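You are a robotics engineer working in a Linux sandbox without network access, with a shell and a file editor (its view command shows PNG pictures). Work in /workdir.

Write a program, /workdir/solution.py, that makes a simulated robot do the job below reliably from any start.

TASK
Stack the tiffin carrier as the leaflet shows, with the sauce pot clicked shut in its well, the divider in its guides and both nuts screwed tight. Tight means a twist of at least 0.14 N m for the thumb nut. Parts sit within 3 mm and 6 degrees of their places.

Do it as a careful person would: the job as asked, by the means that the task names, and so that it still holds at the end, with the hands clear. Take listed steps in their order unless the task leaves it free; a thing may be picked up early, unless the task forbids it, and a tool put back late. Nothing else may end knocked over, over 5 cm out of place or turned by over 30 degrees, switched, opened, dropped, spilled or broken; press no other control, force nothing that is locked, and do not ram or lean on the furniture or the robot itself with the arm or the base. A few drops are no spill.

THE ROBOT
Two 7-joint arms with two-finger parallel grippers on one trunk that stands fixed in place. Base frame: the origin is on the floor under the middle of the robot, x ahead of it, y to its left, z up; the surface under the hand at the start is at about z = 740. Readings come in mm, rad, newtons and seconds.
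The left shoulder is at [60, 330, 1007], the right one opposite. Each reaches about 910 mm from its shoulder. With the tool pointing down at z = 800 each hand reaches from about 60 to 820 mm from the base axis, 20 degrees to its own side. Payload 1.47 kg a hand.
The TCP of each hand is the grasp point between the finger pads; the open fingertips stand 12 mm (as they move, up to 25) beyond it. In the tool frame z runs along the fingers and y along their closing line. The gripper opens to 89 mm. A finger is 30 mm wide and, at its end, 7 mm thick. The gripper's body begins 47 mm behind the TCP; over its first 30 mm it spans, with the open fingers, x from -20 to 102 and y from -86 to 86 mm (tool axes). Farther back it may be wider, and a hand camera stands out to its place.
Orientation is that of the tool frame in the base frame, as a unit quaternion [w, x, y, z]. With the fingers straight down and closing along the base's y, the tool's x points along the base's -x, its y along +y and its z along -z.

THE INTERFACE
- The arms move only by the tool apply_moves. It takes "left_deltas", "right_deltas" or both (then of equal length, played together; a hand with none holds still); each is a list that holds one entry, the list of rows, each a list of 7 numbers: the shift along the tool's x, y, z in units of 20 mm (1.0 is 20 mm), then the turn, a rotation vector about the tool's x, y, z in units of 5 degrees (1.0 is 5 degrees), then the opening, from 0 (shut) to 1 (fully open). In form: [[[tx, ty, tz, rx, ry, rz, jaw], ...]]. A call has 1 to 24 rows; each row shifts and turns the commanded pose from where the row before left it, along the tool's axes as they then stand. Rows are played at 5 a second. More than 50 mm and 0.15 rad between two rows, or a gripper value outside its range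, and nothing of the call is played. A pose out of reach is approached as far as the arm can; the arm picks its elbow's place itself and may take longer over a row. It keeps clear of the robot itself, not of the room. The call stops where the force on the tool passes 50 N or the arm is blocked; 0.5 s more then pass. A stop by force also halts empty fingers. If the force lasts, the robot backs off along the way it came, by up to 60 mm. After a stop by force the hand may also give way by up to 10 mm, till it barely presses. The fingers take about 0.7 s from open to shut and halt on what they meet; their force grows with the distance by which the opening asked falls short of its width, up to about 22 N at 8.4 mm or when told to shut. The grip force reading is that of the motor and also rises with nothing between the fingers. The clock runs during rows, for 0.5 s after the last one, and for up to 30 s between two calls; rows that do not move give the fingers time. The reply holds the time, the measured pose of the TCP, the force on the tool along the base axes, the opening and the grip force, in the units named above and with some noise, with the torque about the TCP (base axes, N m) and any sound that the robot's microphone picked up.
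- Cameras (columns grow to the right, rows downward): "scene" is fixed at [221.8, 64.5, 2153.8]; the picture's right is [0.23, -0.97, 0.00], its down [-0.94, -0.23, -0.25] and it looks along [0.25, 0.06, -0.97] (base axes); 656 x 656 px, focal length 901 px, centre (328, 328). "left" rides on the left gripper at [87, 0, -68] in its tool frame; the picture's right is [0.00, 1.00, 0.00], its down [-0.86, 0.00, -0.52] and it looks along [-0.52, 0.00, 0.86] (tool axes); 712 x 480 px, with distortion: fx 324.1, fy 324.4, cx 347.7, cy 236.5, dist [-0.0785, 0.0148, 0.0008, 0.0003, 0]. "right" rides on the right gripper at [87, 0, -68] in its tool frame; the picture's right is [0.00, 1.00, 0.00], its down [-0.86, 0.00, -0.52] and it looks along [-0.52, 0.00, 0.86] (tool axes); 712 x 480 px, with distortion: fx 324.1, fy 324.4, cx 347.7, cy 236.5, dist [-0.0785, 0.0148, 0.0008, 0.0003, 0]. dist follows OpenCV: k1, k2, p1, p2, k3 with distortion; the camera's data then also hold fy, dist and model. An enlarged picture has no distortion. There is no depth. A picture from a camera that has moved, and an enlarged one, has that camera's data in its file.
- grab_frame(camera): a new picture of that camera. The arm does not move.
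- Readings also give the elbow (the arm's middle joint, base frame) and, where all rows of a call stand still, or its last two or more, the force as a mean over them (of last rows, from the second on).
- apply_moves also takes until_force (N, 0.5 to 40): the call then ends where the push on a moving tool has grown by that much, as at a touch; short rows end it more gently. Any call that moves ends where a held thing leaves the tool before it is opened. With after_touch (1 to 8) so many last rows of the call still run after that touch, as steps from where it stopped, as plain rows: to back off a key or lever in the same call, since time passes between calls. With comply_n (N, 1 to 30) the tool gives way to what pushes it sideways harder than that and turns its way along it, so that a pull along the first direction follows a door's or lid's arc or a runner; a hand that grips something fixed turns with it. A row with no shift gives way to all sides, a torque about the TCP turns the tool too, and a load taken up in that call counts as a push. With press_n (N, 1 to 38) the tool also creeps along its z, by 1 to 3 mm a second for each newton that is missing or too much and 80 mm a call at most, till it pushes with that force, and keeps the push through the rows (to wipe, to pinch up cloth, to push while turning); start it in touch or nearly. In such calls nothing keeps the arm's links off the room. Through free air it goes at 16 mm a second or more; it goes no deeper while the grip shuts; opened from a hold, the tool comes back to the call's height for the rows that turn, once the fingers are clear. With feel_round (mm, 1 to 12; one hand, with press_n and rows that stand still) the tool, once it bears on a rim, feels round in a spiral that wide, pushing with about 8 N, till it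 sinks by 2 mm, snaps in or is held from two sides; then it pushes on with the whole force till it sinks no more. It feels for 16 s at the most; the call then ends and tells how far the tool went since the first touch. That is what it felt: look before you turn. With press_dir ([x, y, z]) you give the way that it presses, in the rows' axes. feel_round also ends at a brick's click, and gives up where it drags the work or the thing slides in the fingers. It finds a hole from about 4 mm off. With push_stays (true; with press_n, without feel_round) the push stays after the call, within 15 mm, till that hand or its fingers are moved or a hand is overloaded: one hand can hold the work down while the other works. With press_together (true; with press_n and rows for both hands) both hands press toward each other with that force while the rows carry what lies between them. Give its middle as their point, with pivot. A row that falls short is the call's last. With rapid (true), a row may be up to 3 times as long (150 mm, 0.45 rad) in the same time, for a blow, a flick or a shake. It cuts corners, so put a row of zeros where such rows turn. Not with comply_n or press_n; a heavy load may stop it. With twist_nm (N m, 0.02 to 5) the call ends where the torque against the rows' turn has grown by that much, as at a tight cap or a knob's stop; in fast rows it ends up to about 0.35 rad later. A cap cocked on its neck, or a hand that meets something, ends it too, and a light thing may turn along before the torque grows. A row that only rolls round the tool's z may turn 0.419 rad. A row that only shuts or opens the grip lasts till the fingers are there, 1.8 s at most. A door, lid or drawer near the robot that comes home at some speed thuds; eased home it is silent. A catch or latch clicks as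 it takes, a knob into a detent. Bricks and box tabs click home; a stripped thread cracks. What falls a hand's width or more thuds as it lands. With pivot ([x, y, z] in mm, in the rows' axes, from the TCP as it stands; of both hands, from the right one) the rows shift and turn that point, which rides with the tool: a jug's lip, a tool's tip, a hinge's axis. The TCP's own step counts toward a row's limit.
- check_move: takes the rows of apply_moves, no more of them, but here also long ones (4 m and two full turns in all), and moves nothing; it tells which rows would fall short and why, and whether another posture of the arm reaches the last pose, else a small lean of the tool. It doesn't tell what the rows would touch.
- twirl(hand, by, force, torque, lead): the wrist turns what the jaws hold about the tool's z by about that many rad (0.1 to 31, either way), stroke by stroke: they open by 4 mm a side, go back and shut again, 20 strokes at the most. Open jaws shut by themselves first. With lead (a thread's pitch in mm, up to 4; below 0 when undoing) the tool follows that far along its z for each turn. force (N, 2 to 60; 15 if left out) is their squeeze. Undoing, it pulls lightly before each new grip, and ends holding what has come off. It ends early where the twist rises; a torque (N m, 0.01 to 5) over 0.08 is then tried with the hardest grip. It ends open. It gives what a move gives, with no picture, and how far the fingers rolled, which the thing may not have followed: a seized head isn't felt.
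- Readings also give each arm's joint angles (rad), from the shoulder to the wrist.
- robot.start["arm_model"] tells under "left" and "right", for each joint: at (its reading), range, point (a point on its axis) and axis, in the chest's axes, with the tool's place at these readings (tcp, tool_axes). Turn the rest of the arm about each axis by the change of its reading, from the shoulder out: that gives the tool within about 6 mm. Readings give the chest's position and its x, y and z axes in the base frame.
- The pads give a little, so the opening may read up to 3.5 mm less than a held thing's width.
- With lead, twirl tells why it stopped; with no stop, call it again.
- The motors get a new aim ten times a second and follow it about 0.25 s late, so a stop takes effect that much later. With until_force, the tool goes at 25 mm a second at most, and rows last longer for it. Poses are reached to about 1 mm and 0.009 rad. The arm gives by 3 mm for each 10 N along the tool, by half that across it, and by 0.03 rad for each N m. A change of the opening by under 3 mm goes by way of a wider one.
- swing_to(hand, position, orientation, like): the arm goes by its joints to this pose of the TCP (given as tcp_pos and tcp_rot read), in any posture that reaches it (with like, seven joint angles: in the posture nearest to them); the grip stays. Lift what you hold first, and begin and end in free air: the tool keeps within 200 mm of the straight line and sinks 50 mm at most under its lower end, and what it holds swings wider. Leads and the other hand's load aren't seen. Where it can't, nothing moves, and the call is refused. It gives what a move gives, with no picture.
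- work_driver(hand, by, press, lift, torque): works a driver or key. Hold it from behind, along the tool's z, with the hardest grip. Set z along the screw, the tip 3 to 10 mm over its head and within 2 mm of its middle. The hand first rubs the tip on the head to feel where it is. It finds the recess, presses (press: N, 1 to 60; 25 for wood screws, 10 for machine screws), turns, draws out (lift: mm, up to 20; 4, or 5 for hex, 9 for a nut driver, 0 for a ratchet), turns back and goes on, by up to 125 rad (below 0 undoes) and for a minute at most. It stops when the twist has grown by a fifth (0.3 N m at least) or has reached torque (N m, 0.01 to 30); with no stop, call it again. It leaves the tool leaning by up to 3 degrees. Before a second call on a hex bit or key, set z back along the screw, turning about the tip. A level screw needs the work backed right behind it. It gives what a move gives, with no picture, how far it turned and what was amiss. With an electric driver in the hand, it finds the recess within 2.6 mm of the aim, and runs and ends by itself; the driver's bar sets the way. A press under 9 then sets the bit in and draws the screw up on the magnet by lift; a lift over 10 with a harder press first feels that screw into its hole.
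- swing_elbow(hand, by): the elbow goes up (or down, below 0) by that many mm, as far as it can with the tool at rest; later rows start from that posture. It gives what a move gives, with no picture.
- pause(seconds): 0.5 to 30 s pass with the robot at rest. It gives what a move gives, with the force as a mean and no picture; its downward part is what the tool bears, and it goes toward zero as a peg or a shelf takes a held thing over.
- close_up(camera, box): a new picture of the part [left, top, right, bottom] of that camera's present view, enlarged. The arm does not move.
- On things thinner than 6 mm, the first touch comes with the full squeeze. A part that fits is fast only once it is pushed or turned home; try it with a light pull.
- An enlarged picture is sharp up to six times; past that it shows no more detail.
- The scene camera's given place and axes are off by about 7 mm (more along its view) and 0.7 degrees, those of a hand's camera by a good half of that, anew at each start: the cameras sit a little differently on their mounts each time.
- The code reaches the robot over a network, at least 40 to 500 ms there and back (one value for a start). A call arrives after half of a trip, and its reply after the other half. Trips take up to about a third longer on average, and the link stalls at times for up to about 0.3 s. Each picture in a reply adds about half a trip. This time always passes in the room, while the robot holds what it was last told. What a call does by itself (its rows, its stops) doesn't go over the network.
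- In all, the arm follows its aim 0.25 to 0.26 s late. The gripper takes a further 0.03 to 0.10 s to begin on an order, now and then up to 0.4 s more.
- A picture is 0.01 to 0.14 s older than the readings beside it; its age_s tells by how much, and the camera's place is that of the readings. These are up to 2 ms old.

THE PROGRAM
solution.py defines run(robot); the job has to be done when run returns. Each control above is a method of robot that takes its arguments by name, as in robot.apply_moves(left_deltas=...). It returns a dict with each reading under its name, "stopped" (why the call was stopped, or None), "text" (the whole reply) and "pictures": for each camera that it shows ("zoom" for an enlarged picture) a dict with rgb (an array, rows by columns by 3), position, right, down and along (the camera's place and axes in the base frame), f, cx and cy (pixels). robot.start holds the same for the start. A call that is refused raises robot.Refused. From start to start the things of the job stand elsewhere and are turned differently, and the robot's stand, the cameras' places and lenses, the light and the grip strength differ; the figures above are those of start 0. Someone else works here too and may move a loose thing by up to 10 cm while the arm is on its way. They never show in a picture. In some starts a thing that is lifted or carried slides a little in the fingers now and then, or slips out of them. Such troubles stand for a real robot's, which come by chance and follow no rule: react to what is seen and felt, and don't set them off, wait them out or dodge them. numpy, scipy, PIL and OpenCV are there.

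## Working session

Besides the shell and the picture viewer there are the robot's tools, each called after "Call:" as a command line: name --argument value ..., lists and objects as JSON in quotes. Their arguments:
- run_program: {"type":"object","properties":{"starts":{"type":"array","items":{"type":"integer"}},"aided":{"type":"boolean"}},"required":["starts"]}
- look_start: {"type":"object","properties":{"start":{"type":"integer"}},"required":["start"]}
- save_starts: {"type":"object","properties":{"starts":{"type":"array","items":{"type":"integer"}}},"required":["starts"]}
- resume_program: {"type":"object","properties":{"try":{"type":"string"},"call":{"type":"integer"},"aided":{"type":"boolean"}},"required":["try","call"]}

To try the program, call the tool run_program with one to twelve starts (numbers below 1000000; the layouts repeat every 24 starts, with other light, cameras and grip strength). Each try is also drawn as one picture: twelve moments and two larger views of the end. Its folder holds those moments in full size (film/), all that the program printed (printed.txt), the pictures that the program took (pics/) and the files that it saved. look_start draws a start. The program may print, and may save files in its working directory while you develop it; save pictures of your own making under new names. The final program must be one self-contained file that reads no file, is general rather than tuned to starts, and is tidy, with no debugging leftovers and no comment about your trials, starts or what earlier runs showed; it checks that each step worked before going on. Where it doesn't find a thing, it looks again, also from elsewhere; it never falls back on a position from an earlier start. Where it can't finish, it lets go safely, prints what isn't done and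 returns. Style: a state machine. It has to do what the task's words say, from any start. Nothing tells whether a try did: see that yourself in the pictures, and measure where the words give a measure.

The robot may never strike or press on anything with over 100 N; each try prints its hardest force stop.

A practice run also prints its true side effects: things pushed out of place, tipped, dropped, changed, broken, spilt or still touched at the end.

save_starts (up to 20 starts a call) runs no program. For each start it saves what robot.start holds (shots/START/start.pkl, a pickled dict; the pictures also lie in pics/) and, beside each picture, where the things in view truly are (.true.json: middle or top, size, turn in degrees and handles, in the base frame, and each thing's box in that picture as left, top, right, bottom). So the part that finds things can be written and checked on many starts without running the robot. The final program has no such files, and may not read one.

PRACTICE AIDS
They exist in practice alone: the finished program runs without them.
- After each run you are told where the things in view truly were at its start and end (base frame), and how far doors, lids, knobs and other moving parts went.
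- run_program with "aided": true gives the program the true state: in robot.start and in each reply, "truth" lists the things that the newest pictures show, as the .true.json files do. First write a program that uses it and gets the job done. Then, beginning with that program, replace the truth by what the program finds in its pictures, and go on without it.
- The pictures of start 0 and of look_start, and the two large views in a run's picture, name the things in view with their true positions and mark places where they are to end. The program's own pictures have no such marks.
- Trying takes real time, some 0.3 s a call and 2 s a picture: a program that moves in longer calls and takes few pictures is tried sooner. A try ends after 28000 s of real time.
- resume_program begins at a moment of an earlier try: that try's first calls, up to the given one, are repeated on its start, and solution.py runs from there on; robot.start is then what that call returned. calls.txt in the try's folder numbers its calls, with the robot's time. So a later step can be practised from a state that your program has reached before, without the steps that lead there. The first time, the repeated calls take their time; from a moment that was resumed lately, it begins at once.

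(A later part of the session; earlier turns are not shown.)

```bash
cd /workdir; ls; wc -l src/* dev/*.py; cat src/a_base.py src/b_parts.py
```

```text
dev
pics
runs
shots
solution.py
src
start0
summ.py
   99 src/a_base.py
  170 src/b_parts.py
  378 src/c_vision.py
  111 src/d_room.py
  287 src/e_arm.py
   34 dev/col.py
  100 dev/lib0.py
    6 dev/m2.py
    8 dev/m3.py
   30 dev/m4.py
   19 dev/m5.py
   76 dev/meas.py
   20 dev/reach.py
   32 dev/tdet.py
   13 dev/tik.py
   17 dev/v1.py
   19 dev/v2.py
   14 dev/v3.py
   15 dev/v4.py
 1448 total
"""Stack the tiffin carrier in the leaflet's order and screw its two nuts tight.

Lengths are in mm and angles in rad. A pose is a 4 x 4 matrix. A part's own frame has its origin
in the middle of its underside, z up, and x along its ears or its length.
"""
import itertools
from dataclasses import dataclass, field
from enum import Enum, auto

import cv2
import numpy as np
from scipy import ndimage
from scipy.spatial.transform import Rotation

TABLE_Z = 740.0
WORK_X = (280.0, 1000.0)
WORK_Y = (-380.0, 620.0)
X_AXIS, Y_AXIS, Z_AXIS = np.eye(3)
DEG = np.pi / 180


class Trouble(Exception):
    """A step did not go as it should; the message says what was seen or felt."""


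# ------------------------------------------------------------------------------------ geometry

def unit(v):
    return v / np.maximum(np.linalg.norm(v, axis=-1, keepdims=True), 1e-12)


def wrap(angle, period=2 * np.pi):
    return (angle + period / 2) % period - period / 2


def turn(rotvec):
    return cv2.Rodrigues(np.asarray(rotvec, float))[0]


def rotvec_of(rotation):
    return Rotation.from_matrix(rotation[:3, :3]).as_rotvec()


def pose(position=(0, 0, 0), rotation=None):
    matrix = np.eye(4)
    matrix[:3, 3] = position
    if rotation is not None:
        matrix[:3, :3] = rotation
    return matrix


def level_pose(position, yaw=0.0):
    return pose(position, turn(Z_AXIS * yaw))


def inverse(matrix):
    return pose(-matrix[:3, :3].T @ matrix[:3, 3], matrix[:3, :3].T)


def moved(matrix, points):
    return np.asarray(points) @ matrix[:3, :3].T + matrix[:3, 3]


def shifted(matrix, shift):
    return pose(matrix[:3, 3] + shift, matrix[:3, :3])


def raised(matrix, height):
    return shifted(matrix, Z_AXIS * height)


def yaw_of(matrix):
    return np.arctan2(matrix[1, 0], matrix[0, 0])


def tilt_of(matrix):
    return np.arccos(np.clip(matrix[2, 2], -1, 1))


def between(start, end, share):
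    rotation = start[:3, :3] @ turn(share * rotvec_of(inverse(start) @ end))
    return pose(start[:3, 3] + share * (end[:3, 3] - start[:3, 3]), rotation)


def ring(radius, z, count=24, first=0.0, last=2 * np.pi):
    angles = first + (np.arange(count) + 0.5) / count * (last - first)
    return np.stack([radius * np.cos(angles), radius * np.sin(angles), np.full(count, float(z))], 1)


def tool_down(heading, lean=0.0, towards=0.0):
    """Fingers down, camera side at `heading`, the tips leaning out by `lean` at azimuth `towards`."""
    axis = np.array([np.sin(towards), -np.cos(towards), 0.0])
    return turn(axis * lean) @ turn(Z_AXIS * heading) @ np.diag([1.0, -1.0, -1.0])


def tip_reach(opening):
    """How far the fingertips stand beyond the TCP; they swing on 55 mm links."""
    return np.sqrt(55.0 ** 2 - (opening / 2 - 8.6) ** 2) - 29.7


# --------------------------------------------------------------------------------------- parts

POST_X, POST_RADIUS, POST_TOP = 69.0, 3.0, 184.0
PLATE_TOP = 6.0
TIN_HEIGHT, TIN_INSIDE, TIN_OUTSIDE, EAR_TOP = 45.0, 54.0, 56.3, 40.0
TIN_PITCH, TIN_FLOOR = 42.0, 4.0
HOLE_RADIUS = 4.25
BAR_TOP = 3.5


@dataclass
class Edge:
    """Points on a visible edge, its direction, the way off the part, and the part's colour there."""
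    points: np.ndarray
    along: np.ndarray
    outward: np.ndarray
    colour: str


def arc(radius, z, colour, count=40, span=(0.0, 2 * np.pi), x=0.0, hollow=False):
    points = ring(radius, z, count, *span)
    outward = unit(points * [1, 1, 0])
    return Edge(points + X_AXIS * x, np.cross(Z_AXIS, outward), -outward if hollow else outward, colour)


def segment(start, end, outward, colour, count=8):
    start, end = np.array(start, float), np.array(end, float)
    points = start + (np.arange(count)[:, None] + 0.5) / count * (end - start)
    return Edge(points, np.tile(unit(end - start), (count, 1)),
                np.tile(np.array(outward, float), (count, 1)), colour)


def facing(eye, radius, x=0.0):
    """The span of angles of an upright cylinder's side that the eye sees."""
    middle = np.arctan2(eye[1], eye[0] - x)
    half = np.arccos(min(1.0, radius / max(np.hypot(eye[0] - x, eye[1]), 1e-6)))
    return middle - half, middle + half


def flanks(eye, radius, bottom, top, colour, count, x=0.0):
    sides = [np.array([np.cos(a), np.sin(a), 0.0]) for a in facing(eye, radius, x)]
    return [segment(side * radius + [x, 0, bottom], side * radius + [x, 0, top], side, colour, count)
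            for side in sides]


def cylinder(eye, radius, bottom, top, colour):
    first, last = facing(eye, radius)
    edges = [arc(radius, top, colour, 36, (last, first + 2 * np.pi))]
    if last - first > 0.3:
        edges.append(arc(radius, bottom, colour, 24, (first, last)))
    if np.hypot(eye[0], eye[1]) > 0.4 * eye[2] + radius:
        edges += flanks(eye, radius, bottom, top, colour, 4)
    return edges


def lug(side, start, end, half_width, z, holed=True):
    """A flat steel end that reaches along x, with the post's hole in it."""
    edges = [segment([side * end, 1 - half_width, z], [side * end, half_width - 1, z],
                     X_AXIS * side, 'steel')]
    edges += [segment([side * start, y * half_width, z], [side * (end - 1), y * half_width, z],
                      Y_AXIS * y, 'steel') for y in (-1, 1)]
    if holed:
        edges.append(arc(HOLE_RADIUS, z, 'steel', 18, x=side * POST_X, hollow=True))
    return edges


def post_edges(eye, lowest):
    edges = []
    for x in (-POST_X, POST_X):
        first, last = facing(eye, POST_RADIUS, x)
        edges += flanks(eye, POST_RADIUS, lowest, POST_TOP - 4, 'any', 24, x)
    return edges


def frame_edges(eye):
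    edges = [arc(60, PLATE_TOP, 'steel', 30, (a + 0.3, a + np.pi - 0.3)) for a in (0, np.pi)]
    for side in (-1, 1):
        edges += lug(side, 62, 81, 12.5, PLATE_TOP + 0.5, holed=False)
    return edges + post_edges(eye, 30)


def tin_edges(eye):
    edges = [arc(TIN_INSIDE, TIN_HEIGHT, 'cream', 80)]
    for side in (-1, 1):
        edges += lug(side, 61, 80, 11, EAR_TOP)
    return edges


def pot_edges(eye):
    return cylinder(eye, 18, 0, 25, 'orange') + [arc(16, 25, 'any', 30)]


def stopper_edges(eye):
    return cylinder(eye, 18, 6.3, 14.1, 'blue') + [arc(17.5, 14.6, 'any', 14, facing(eye, 24))]


def nut_edges(eye):
    return cylinder(eye, 12.5, 7, 17, 'gold') + [arc(3.35, 17, 'any', 14),
                                                 arc(12.5, 17, 'any', 14, facing(eye, 18))]


def lid_edges(eye):
    first, last = facing(eye, 56)
    return cylinder(eye, 16.8, 6, 23.7, 'navy') + [arc(56, 6, 'cream', 70)]


def handle_edges(eye):
    edges = []
    for side in (-1, 1):
        edges += lug(side, 42, 81, 12, BAR_TOP)
        z = 41.5 if side * eye[1] < 9 else 29.5
        edges.append(segment([-28, side * 9, z], [28, side * 9, z], Y_AXIS * side, 'wood', 10))
    return edges


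def divider_edges(eye):
    """The outline of a plate; its lower edge, which stands in a slot, is left out."""
    edges = []
    for side in (-1, 1):
        if side * eye[1] < 1.5:
            edges.append(segment([-47, side * 1.5, 34], [47, side * 1.5, 34], Y_AXIS * side, 'red', 24))
        else:
            edges += [segment([end * 37, side * 1.5, 0], [end * 47, side * 1.5, 0], -Z_AXIS, 'red', 4)
                      for end in (-1, 1)]
        if side * eye[0] < 49:
            edges.append(segment([side * 49, -1, 33.5], [side * 49, 1, 33.5], X_AXIS * side, 'red', 4))
        else:
            edges.append(segment([side * 49, -1, 0.5], [side * 49, 1, 0.5], X_AXIS * side, 'red', 4))
        for face in (-1, 1):
            end_seen, face_seen = side * eye[0] > 49, face * eye[1] > 1.5
            if end_seen != face_seen:
                edges.append(segment([side * 49, face * 1.5, 3], [side * 49, face * 1.5, 31],
                                     Y_AXIS * face if end_seen else X_AXIS * side, 'red'))
    return edges


@dataclass(frozen=True)
class Kind:
    """What is known of a part: its look, and its bulk as upright cylinders (x, radius, top)."""
    name: str
    colour: str
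    edges: object
    bulk: tuple
    round: bool = False

    @property
    def radius(self):
        return max(abs(x) + radius for x, radius, _ in self.bulk)

    @property
    def height(self):
        return max(top for _, _, top in self.bulk)


TIN_BULK = ((0, 57, 45), (-POST_X, 15, 40), (POST_X, 15, 40))
FRAME = Kind('frame', 'steel', frame_edges, ((0, 60, 6), (-POST_X, 16, 7), (POST_X, 16, 7),
                                             (-POST_X, 3, POST_TOP), (POST_X, 3, POST_TOP)))
GREEN_TIN = Kind('green tin', 'green', tin_edges, TIN_BULK)
YELLOW_TIN = Kind('yellow tin', 'gold', tin_edges, TIN_BULK)
PINK_TIN = Kind('pink tin', 'pink', tin_edges, TIN_BULK)
POT = Kind('sauce pot', 'orange', pot_edges, ((0, 18, 25),), True)
STOPPER = Kind('stopper', 'blue', stopper_edges, ((0, 18, 15),), True)
DIVIDER = Kind('divider', 'red', divider_edges, tuple((x, 6, 34) for x in range(-44, 45, 11)))
LID = Kind('lid', 'navy', lid_edges, ((0, 56, 6), (0, 17, 24)), True)
HANDLE = Kind('handle', 'wood', handle_edges,
              tuple((x, 14, 43 if abs(x) < 30 else 4) for x in range(-69, 70, 23)))
NUT = Kind('nut', 'gold', nut_edges, ((0, 12.5, 17),), True)
TINS = (GREEN_TIN, YELLOW_TIN, PINK_TIN)
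```

```bash
cd /workdir; cat src/c_vision.py
```

```text
# -------------------------------------------------------------------------------------- vision

# Colours as (hue, hue tolerance, least and most saturation) in log(R/G), log(B/G) from neutral.
COLOURS = {
    'table': (-53, 22, 0.125, 0.28), 'steel': (0, 360, -1, 0.105), 'cream': (0, 360, -1, 0.125),
    'wood': (-42, 11, 0.36, 0.72), 'orange': (-54, 11, 0.76, 9), 'gold': (-79, 12, 0.55, 9),
    'red': (-10, 13, 0.62, 9), 'pink': (4, 20, 0.27, 0.66), 'green': (-146, 20, 0.27, 9),
    'blue': (134, 22, 0.42, 9), 'navy': (128, 28, 0.16, 0.42),
}
TABLE_TINT = np.array([0.115, -0.155])


def log_tint(rgb):
    logs = np.log(rgb + 4.0)
    return np.stack([logs[..., 0] - logs[..., 1], logs[..., 2] - logs[..., 1]], -1)


def grid_points(x_range, y_range, z, cell):
    xs, ys = np.arange(*x_range, cell), np.arange(*y_range, cell)
    return np.stack([*np.meshgrid(xs, ys, indexing='ij'), np.full((len(xs), len(ys)), float(z))], -1)


class View:
    """A picture, with the place of its camera and of the fingers that may hide things in it."""

    def __init__(self, shot, camera, scale=1.0, neutral=(0.0, 0.0), tool=None, opening=0.0):
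        self.rgb = cv2.GaussianBlur(np.asarray(shot['rgb'], np.float32), (0, 0), 0.9)
        self.size = np.array(self.rgb.shape[1::-1])
        self.camera, self.scale, self.neutral = camera, scale, np.array(neutral)
        self.focal = np.array([shot['f'], shot.get('fy', shot['f'])])
        self.centre = np.array([shot['cx'], shot['cy']]) - 0.5
        self.dist = np.array(shot['dist'], float) if 'dist' in shot else np.zeros(5)
        self.tool = tool
        self.mask = self._gripper_mask(tool, opening)

    @property
    def eye(self):
        return self.camera[:3, 3]

    def depth(self, points):
        return (points - self.eye) @ self.camera[:3, 2]

    def project(self, points):
        local = (points - self.eye) @ self.camera[:3, :3]
        flat = local[..., :2] / np.maximum(local[..., 2:], 1e-3)
        r2 = np.minimum((flat ** 2).sum(-1, keepdims=True), 4.0)
        return self.centre + self.focal * self.scale * flat * (1 + self.dist[0] * r2 + self.dist[1] * r2 ** 2)

    def inside(self, pixels, margin=0):
        return ((pixels >= margin) & (pixels <= self.size - 1 - margin)).all(-1)

    def hidden(self, pixels):
        """Which pixels show this camera's own fingers or gripper body."""
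        columns, rows = np.clip(np.rint(pixels), 0, self.size - 1).astype(int).T
        return self.mask[rows, columns].T

    def _gripper_mask(self, tool, opening):
        mask = np.zeros(self.size[::-1], np.uint8)
        half, tip = opening / 2, tip_reach(opening)
        boxes = [((-22, 22), (-54, 54), (-50, -44))]
        for side in (-1, 1):
            boxes += [((-16, 16), (side * (half - 0.5), side * (half + 14)), (tip - 40, tip + 1)),
                      ((-14, 14), (side * (half / 2), side * (half + 32)), (-46, tip - 37))]
        for box in boxes if tool is not None else []:
            corners = self.project(moved(tool, list(itertools.product(*box))))
            cv2.fillConvexPoly(mask, cv2.convexHull(np.clip(corners, -3e4, 3e4).astype(np.int32)), 1)
        return mask > 0

    def shows(self, points, margin=2):
        pixels = self.project(points)
        return self.inside(pixels, margin) & ~self.hidden(pixels)

    def sample(self, pixels):
        grid = pixels.astype(np.float32).reshape(len(pixels), -1, 2)
        colours = cv2.remap(self.rgb, grid, None, cv2.INTER_LINEAR, borderMode=cv2.BORDER_REPLICATE)
        return colours.reshape(pixels.shape[:-1] + (3,))

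    def likeness(self, rgb, colour):
        """How much each of these pixels has the named colour, from 0 to 1."""
        hue, tolerance, least, most = COLOURS[colour]
        tint = log_tint(rgb) - self.neutral
        strength = np.hypot(tint[..., 0], tint[..., 1])
        off = np.abs(wrap(np.arctan2(tint[..., 1], tint[..., 0]) / DEG - hue, 360))
        margins = [(tolerance - off) / 6, (strength - least) / 0.05, (most - strength) / 0.05]
        return np.clip(0.5 + np.minimum.reduce(margins), 0, 1)

    def share(self, points, colour):
        """The share of these points that have the colour; nan if too few of them show."""
        seen = self.shows(points)
        if seen.sum() < max(3, 0.25 * len(points)):
            return np.nan
        return float(self.likeness(self.sample(self.project(points[seen])), colour).mean())


class Plan:
    """A view redrawn as seen from straight above, true to scale at one height."""

    def __init__(self, view, z, cell=1.5):
        self.view, self.z, self.cell = view, z, cell
        rough = grid_points(WORK_X, WORK_Y, z, 20)
        hits = rough[view.inside(view.project(rough))]
        if not len(hits):
            hits = rough[0, :1]
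        self.points = grid_points(*zip(hits.min(0)[:2] - 20, hits.max(0)[:2] + 20), z, cell)
        pixels = view.project(self.points)
        self.seen = view.shows(self.points, 0)
        self.rgb = view.sample(pixels)

    def likeness(self, colour):
        return self.view.likeness(self.rgb, colour).astype(np.float32) * self.seen

    def blobs(self, colour):
        """Each patch of the colour that lies wholly in view, as (middle, yaw, length, width, area)."""
        labels, count = ndimage.label(self.likeness(colour) > 0.5, np.ones((3, 3)))
        rim = ~ndimage.binary_erosion(self.seen)
        for number, box in enumerate(ndimage.find_objects(labels), 1):
            patch = labels[box] == number
            if patch.sum() * self.cell ** 2 < 80 or (patch & rim[box]).sum() * self.cell > 12:
                continue
            middle, (length, width), angle = cv2.minAreaRect(self.points[box][patch][:, :2].astype(np.float32))
            if width > length:
                length, width, angle = width, length, angle + 90
            yield (np.array([*middle, self.z]), angle * DEG, length + self.cell, width + self.cell,
                   patch.sum() * self.cell ** 2)

    def discs(self, radius):
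        """The middles of uncoloured discs of this radius, the clearest first."""
        steps = np.arange(-round((radius + 10) / self.cell), round((radius + 10) / self.cell) + 1)
        distance = np.hypot(*np.meshgrid(steps, steps)) * self.cell
        plain, seen = self.likeness('cream'), self.seen.astype(np.float32)
        shares = []
        for low, high in ((radius - 22, radius - 2), (radius + 2, radius + 9)):
            band = ((distance > low) & (distance < high)).astype(np.float32)
            total, count = (cv2.filter2D(a, -1, band, borderType=cv2.BORDER_CONSTANT) for a in (plain, seen))
            shares.append(np.where(count > 0.7 * band.sum(), total / np.maximum(count, 1), np.nan))
        score = np.nan_to_num(shares[0] - shares[1])
        peaks = (score > 0.45) & (score == ndimage.maximum_filter(score, int(60 / self.cell)))
        return self.points[peaks][np.argsort(-score[peaks])]


def ear_yaw(view, middle):
    """The direction of the two steel ears round this point, and how plainly they show."""
    patch = np.array([[x, y, 0.0] for x in (-77, -74, -63, 63, 74, 77) for y in (-8, -4, 4, 8)])
    beside = np.array([[x, y, 0.0] for x in (-76, -68, 68, 76) for y in (-18, 18)])
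    yaws = np.arange(0, np.pi, 2 * DEG)
    scores = np.array([[view.share(moved(level_pose(middle, yaw), marks), 'cream')
                        for marks in (patch, beside)] for yaw in yaws])
    scores = ndimage.uniform_filter1d(np.nan_to_num(scores[:, 0] - 0.7 * scores[:, 1]), 3, mode='wrap')
    return yaws[scores.argmax()], scores.max()


def tin_colour(view, place):
    """Which tin this is, by the colour of its outside; None if too little of that shows."""
    first, last = facing(moved(inverse(place), view.eye), TIN_OUTSIDE)
    wall = moved(place, np.vstack([ring(TIN_OUTSIDE, z, 30, first, last) for z in (10, 20, 30)]))
    shares = np.nan_to_num([view.share(wall, kind.colour) for kind in TINS])
    return TINS[shares.argmax()] if shares.max() > 0.15 else None


def is_bare_plate(view, middle):
    points = middle + np.vstack([ring(radius, 0, 24) for radius in (10, 20, 30, 40, 47, 53)])
    seen = view.shows(points)
    rgb = view.sample(view.project(points[seen])) if seen.any() else np.ones((1, 3))
    blue = np.median(log_tint(rgb)[:, 1]) - view.neutral[1]
    low, high = np.percentile(np.log(rgb[:, 1] + 4), [10, 90])
    return blue > -0.035 and high - low < 0.4


def neutral_tint(view):
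    """The tint that grey things have in this camera, taken from the table's wood."""
    plan = Plan(view, TABLE_Z, 8)
    tints = log_tint(plan.rgb[plan.seen])
    tints = tints[(np.abs(tints - [0.29, -0.29]) < 0.21).all(1)]
    table = np.median(tints, 0)
    return np.median(tints[np.linalg.norm(tints - table, axis=1) < 0.06], 0) - TABLE_TINT


def spot(view, kind, base=TABLE_Z):
    """Rough poses of all parts of this kind that stand at height `base` in the view."""
    found = []
    if kind is FRAME:
        for middle in Plan(view, base + PLATE_TOP).discs(60):
            yaw, score = ear_yaw(view, middle)
            if score > 0.25 and is_bare_plate(view, middle):
                found.append(level_pose([*middle[:2], base], yaw))
    elif kind in TINS:
        for middle in Plan(view, base + TIN_HEIGHT).discs(TIN_INSIDE):
            yaw, score = ear_yaw(view, middle - Z_AXIS * (TIN_HEIGHT - EAR_TOP))
            place = level_pose([*middle[:2], base], yaw)
            colour = tin_colour(view, place)
            if score > 0.25 and (colour is kind or colour is None and not is_bare_plate(view, middle)):
                found.append(place)
    else:
        z, lengths, widths, filled = BLOB_SHAPES[kind]
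        for middle, yaw, length, width, area in Plan(view, base + z).blobs(kind.colour):
            place = level_pose([*middle[:2], base + (HOLDER_FLOOR if kind is DIVIDER else 0)], yaw)
            if (lengths[0] < length < lengths[1] and widths[0] < width < widths[1]
                    and area > filled * length * width and surroundings_fit(view, kind, place)):
                found.append(place)
    return found


# For parts found by their colour: its height, the range of length and width, and the filled share.
BLOB_SHAPES = {
    POT: (12.5, (30, 70), (27, 46), 0.5), STOPPER: (10, (30, 50), (28, 44), 0.6),
    NUT: (12, (20, 42), (19, 33), 0.6), LID: (15, (27, 58), (24, 42), 0.5),
    HANDLE: (35, (50, 80), (10, 38), 0.55), DIVIDER: (18, (75, 150), (1.5, 55), 0.3),
}
HOLDER_FLOOR = 4.0


def surroundings_fit(view, kind, place):
    if kind is LID:
        return view.share(moved(place, ring(42, 6)), 'cream') > 0.6
    if kind is HANDLE:
        bar = [[side * x, y, BAR_TOP] for side in (-1, 1) for x in (50, 55, 60) for y in (-5, 0, 5)]
        return view.share(moved(place, bar), 'cream') > 0.3
    around = moved(place, ring(kind.radius + 12, kind.height / 2))
    return view.share(around, kind.colour) < 0.2 and view.share(around, 'table') > 0.3


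class Trace:
    """The edge strength that a view shows across each edge point of a model at a guessed pose."""
    STEP = 0.5

    def __init__(self, view, edges, place, reach):
        groups = edges(moved(inverse(place), view.eye))
        points = moved(place, np.vstack([g.points for g in groups]))
        along, outward = (np.vstack([getattr(g, key) for g in groups]) @ place[:3, :3].T
                          for key in ('along', 'outward'))
        colours = np.concatenate([[g.colour] * len(g.points) for g in groups])
        pixels = view.project(points)
        normals = unit(view.project(points + 0.05 * along) - pixels) @ np.array([[0, 1], [-1, 0]])
        normals *= np.sign(((view.project(points + 0.05 * outward) - pixels) * normals).sum(1))[:, None]
        keep = view.shows(points, 6)
        self.view, self.points, self.pixels, self.normals = view, points[keep], pixels[keep], normals[keep]
        self.per_mm = view.focal[0] / np.maximum(view.depth(self.points), 20)
        self.half = int((reach * self.per_mm.max(initial=1) + 4) / self.STEP)
        self.offsets = np.arange(-self.half, self.half + 1) * self.STEP
        self.strength = np.zeros((0, len(self.offsets)))
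        if keep.any():
            self.strength = self._strength(colours[keep])

    def _strength(self, colours):
        lines = self.pixels[:, None] + self.offsets[None, :, None] * self.normals[:, None]
        rgb = self.view.sample(lines)
        slope = np.linalg.norm(ndimage.gaussian_filter1d(rgb, 1.5, axis=1, order=1), axis=2) / self.STEP
        strength = slope / (0.02 * rgb.mean(2) + 1.0)
        for colour in set(colours) - {'any'}:
            rows = colours == colour
            like = self.view.likeness(ndimage.uniform_filter1d(rgb[rows], 3, axis=1), colour)
            weight = (0.25 + 0.75 * np.roll(like, 6, 1)) * (1 - 0.6 * np.roll(like, -6, 1))
            strength[rows] *= ndimage.gaussian_filter1d(weight, 4, axis=1)
        self.slope = slope
        return strength * self.view.inside(lines, 2)

    def gain(self, twists, origin):
        """Pixels that each point moves across its edge for a unit of each twist about `origin`."""
        speeds = twists[:, None, :3] + np.cross(twists[:, None, 3:], self.points - origin)
        shift = self.view.project(self.points + 1e-3 * speeds) - self.pixels
        return (shift * self.normals).sum(-1).T / 1e-3

    def support(self, shifts, slack):
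        """How well the edges show if the points move by each column of `shifts`."""
        width = max(1, int(slack * np.median(self.per_mm) / self.STEP))
        soft = self.strength / (self.strength + 1.5)
        soft = ndimage.uniform_filter1d(ndimage.maximum_filter1d(soft, width, axis=1), width, axis=1)
        index = np.clip(np.rint(shifts / self.STEP).astype(int) + self.half, 0, 2 * self.half)
        return np.take_along_axis(soft, index, 1).sum(0)

    def nearest(self, reach):
        """The offset of the likeliest edge near each point, and whether there is one."""
        spread = np.maximum(reach * self.per_mm, 2.0)[:, None]
        peaks = (self.slope >= np.roll(self.slope, 1, 1)) & (self.slope >= np.roll(self.slope, -1, 1))
        score = peaks * np.sqrt(self.strength) * np.exp(-(self.offsets / spread) ** 2)
        best = np.clip(score.argmax(1), 1, 2 * self.half - 1)
        left, middle, right = (np.take_along_axis(self.slope, best[:, None] + k, 1)[:, 0] for k in (-1, 0, 1))
        fine = np.clip(0.5 * (left - right) / np.minimum(left - 2 * middle + right, -1e-6), -1, 1)
        return self.offsets[best] + fine * self.STEP, score.max(1) > 0.4


def freedom(axes, shift=(0, 0, 0), rotation=(0, 0, 0)):
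    """Twists along and about the given axes, each as large as the pose may be off that way."""
    twists = [np.r_[axes[:3, k] * size, 0, 0, 0] for k, size in enumerate(shift) if size]
    return np.array(twists + [np.r_[0, 0, 0, axes[:3, k] * size] for k, size in enumerate(rotation) if size])


def twisted(place, twist, origin):
    spin = turn(twist[3:])
    return pose(origin + twist[:3] + spin @ (place[:3, 3] - origin), spin @ place[:3, :3])


def search(views, edges, place, twists, origin, reach):
    """The pose on a grid over the given twists at which the model's edges show best."""
    steps = np.linspace(-1, 1, 41 if len(twists) < 3 else 21)
    grid = np.array(list(itertools.product(steps, repeat=len(twists))))
    support = -0.5 * (grid ** 2).sum(1)
    for view in views:
        trace = Trace(view, edges, place, 1.8 * reach)
        if len(trace.points):
            support += trace.support(trace.gain(twists, origin) @ grid.T, reach * (steps[1] - steps[0]))
    return twisted(place, grid[support.argmax()] @ twists, origin)


def edge_rows(trace, reach):
    """Each point's offset from its edge in pixels, and the weight that it deserves."""
    offsets, found = trace.nearest(reach)
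    sigma = np.maximum(0.5, 0.3 * reach * trace.per_mm)
    return offsets, found / (sigma * (1 + (offsets / sigma) ** 2 / 4))


def fit(views, edges, guess, loose, fine=None, origin=None):
    """Fit a model to the views: a search over the twists `loose`, then least squares over `fine`.

    Returns the pose and the share of the model's visible edges that the pictures bear out.
    """
    origin = guess[:3, 3] if origin is None else origin
    fine = loose if fine is None else fine
    reach = np.linalg.norm(loose[:, :3], axis=1).max()
    place = search(views, edges, guess, loose, origin, reach)
    place = search(views, edges, place, 0.3 * loose, origin, 0.3 * reach)
    total, agree = np.zeros(len(fine)), []
    for reach in (1.2, 0.8, 0.6, 0.4, 0.4):
        rows, wanted, agree = [np.eye(len(fine))], [-total], []
        for trace in (Trace(view, edges, place, 2 * reach) for view in views):
            if len(trace.points):
                offsets, weights = edge_rows(trace, reach)
                rows.append(trace.gain(fine, origin) * weights[:, None])
                wanted.append(offsets * weights)
                agree += list((weights > 0) & (np.abs(offsets) < np.maximum(1.2, 0.35 * trace.per_mm)))
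        step = np.linalg.lstsq(np.vstack(rows), np.concatenate(wanted), rcond=None)[0]
        total += step
        place = twisted(place, step @ fine, origin)
    return place, np.sum(agree) / max(len(agree), 30)


def on_table(kind, slack=6.0):
    """The ways in which a rough pose of a part that stands level may be off."""
    return freedom(np.eye(3), (slack, slack, 0), (0, 0, 0 if kind.round else slack / kind.radius))


def calibrate(views, edges, places):
    """Solve for a hand camera's mount and focal scale from views of one part that stands still.

    `places` are the part's poses as fitted in each view alone. Returns the mount, the scale, the
    part's pose and the share of its edges that agree with them.
    """
    mount, scale, place = inverse(views[0].tool) @ views[0].camera, views[0].scale, places[0]
    place = level_pose(np.mean([p[:3, 3] for p in places], 0), yaw_of(place))
    of_part = freedom(np.eye(3), (20, 20, 3), (0, 0, 0.1))
    traces = [Trace(view, edges, alone, 1.2) for view, alone in zip(views, places)]
    sightings = []
    for trace, alone in zip(traces, places):
        offsets, weights = edge_rows(trace, 0.5)
        sightings.append((moved(inverse(alone), trace.points), trace.pixels + offsets[:, None] * trace.normals,
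                          0.15 * weights))
    total = np.zeros(11)
    for _ in range(4):
        rows, wanted, agree = [np.eye(11)], [-total], []
        for view, trace, (points, seen, weights) in zip(views, traces, sightings):
            view.camera, view.scale = view.tool @ mount, scale
            trace.points = moved(place, points)
            trace.pixels = view.project(trace.points)
            offsets = ((seen - trace.pixels) * trace.normals).sum(1)
            of_camera = freedom(view.camera, (5, 5, 5), (0.01, 0.01, 0.01))
            of_scale = 0.004 * ((trace.pixels - view.centre) * trace.normals).sum(1)
            gains = [trace.gain(of_part, place[:3, 3]), -trace.gain(of_camera, view.eye), of_scale[:, None]]
            rows.append(np.hstack(gains) * weights[:, None])
            wanted.append(offsets * weights)
            agree += list(np.abs(offsets) < 0.5 * trace.per_mm)
        step = np.linalg.lstsq(np.vstack(rows), np.concatenate(wanted), rcond=None)[0]
        total += step
        place = twisted(place, step[:4] @ of_part, place[:3, 3])
        mount = mount @ pose(5 * step[4:7], turn(0.01 * step[7:10]))
        scale += 0.004 * step[10]
    return mount, scale, place, np.mean(agree)
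```

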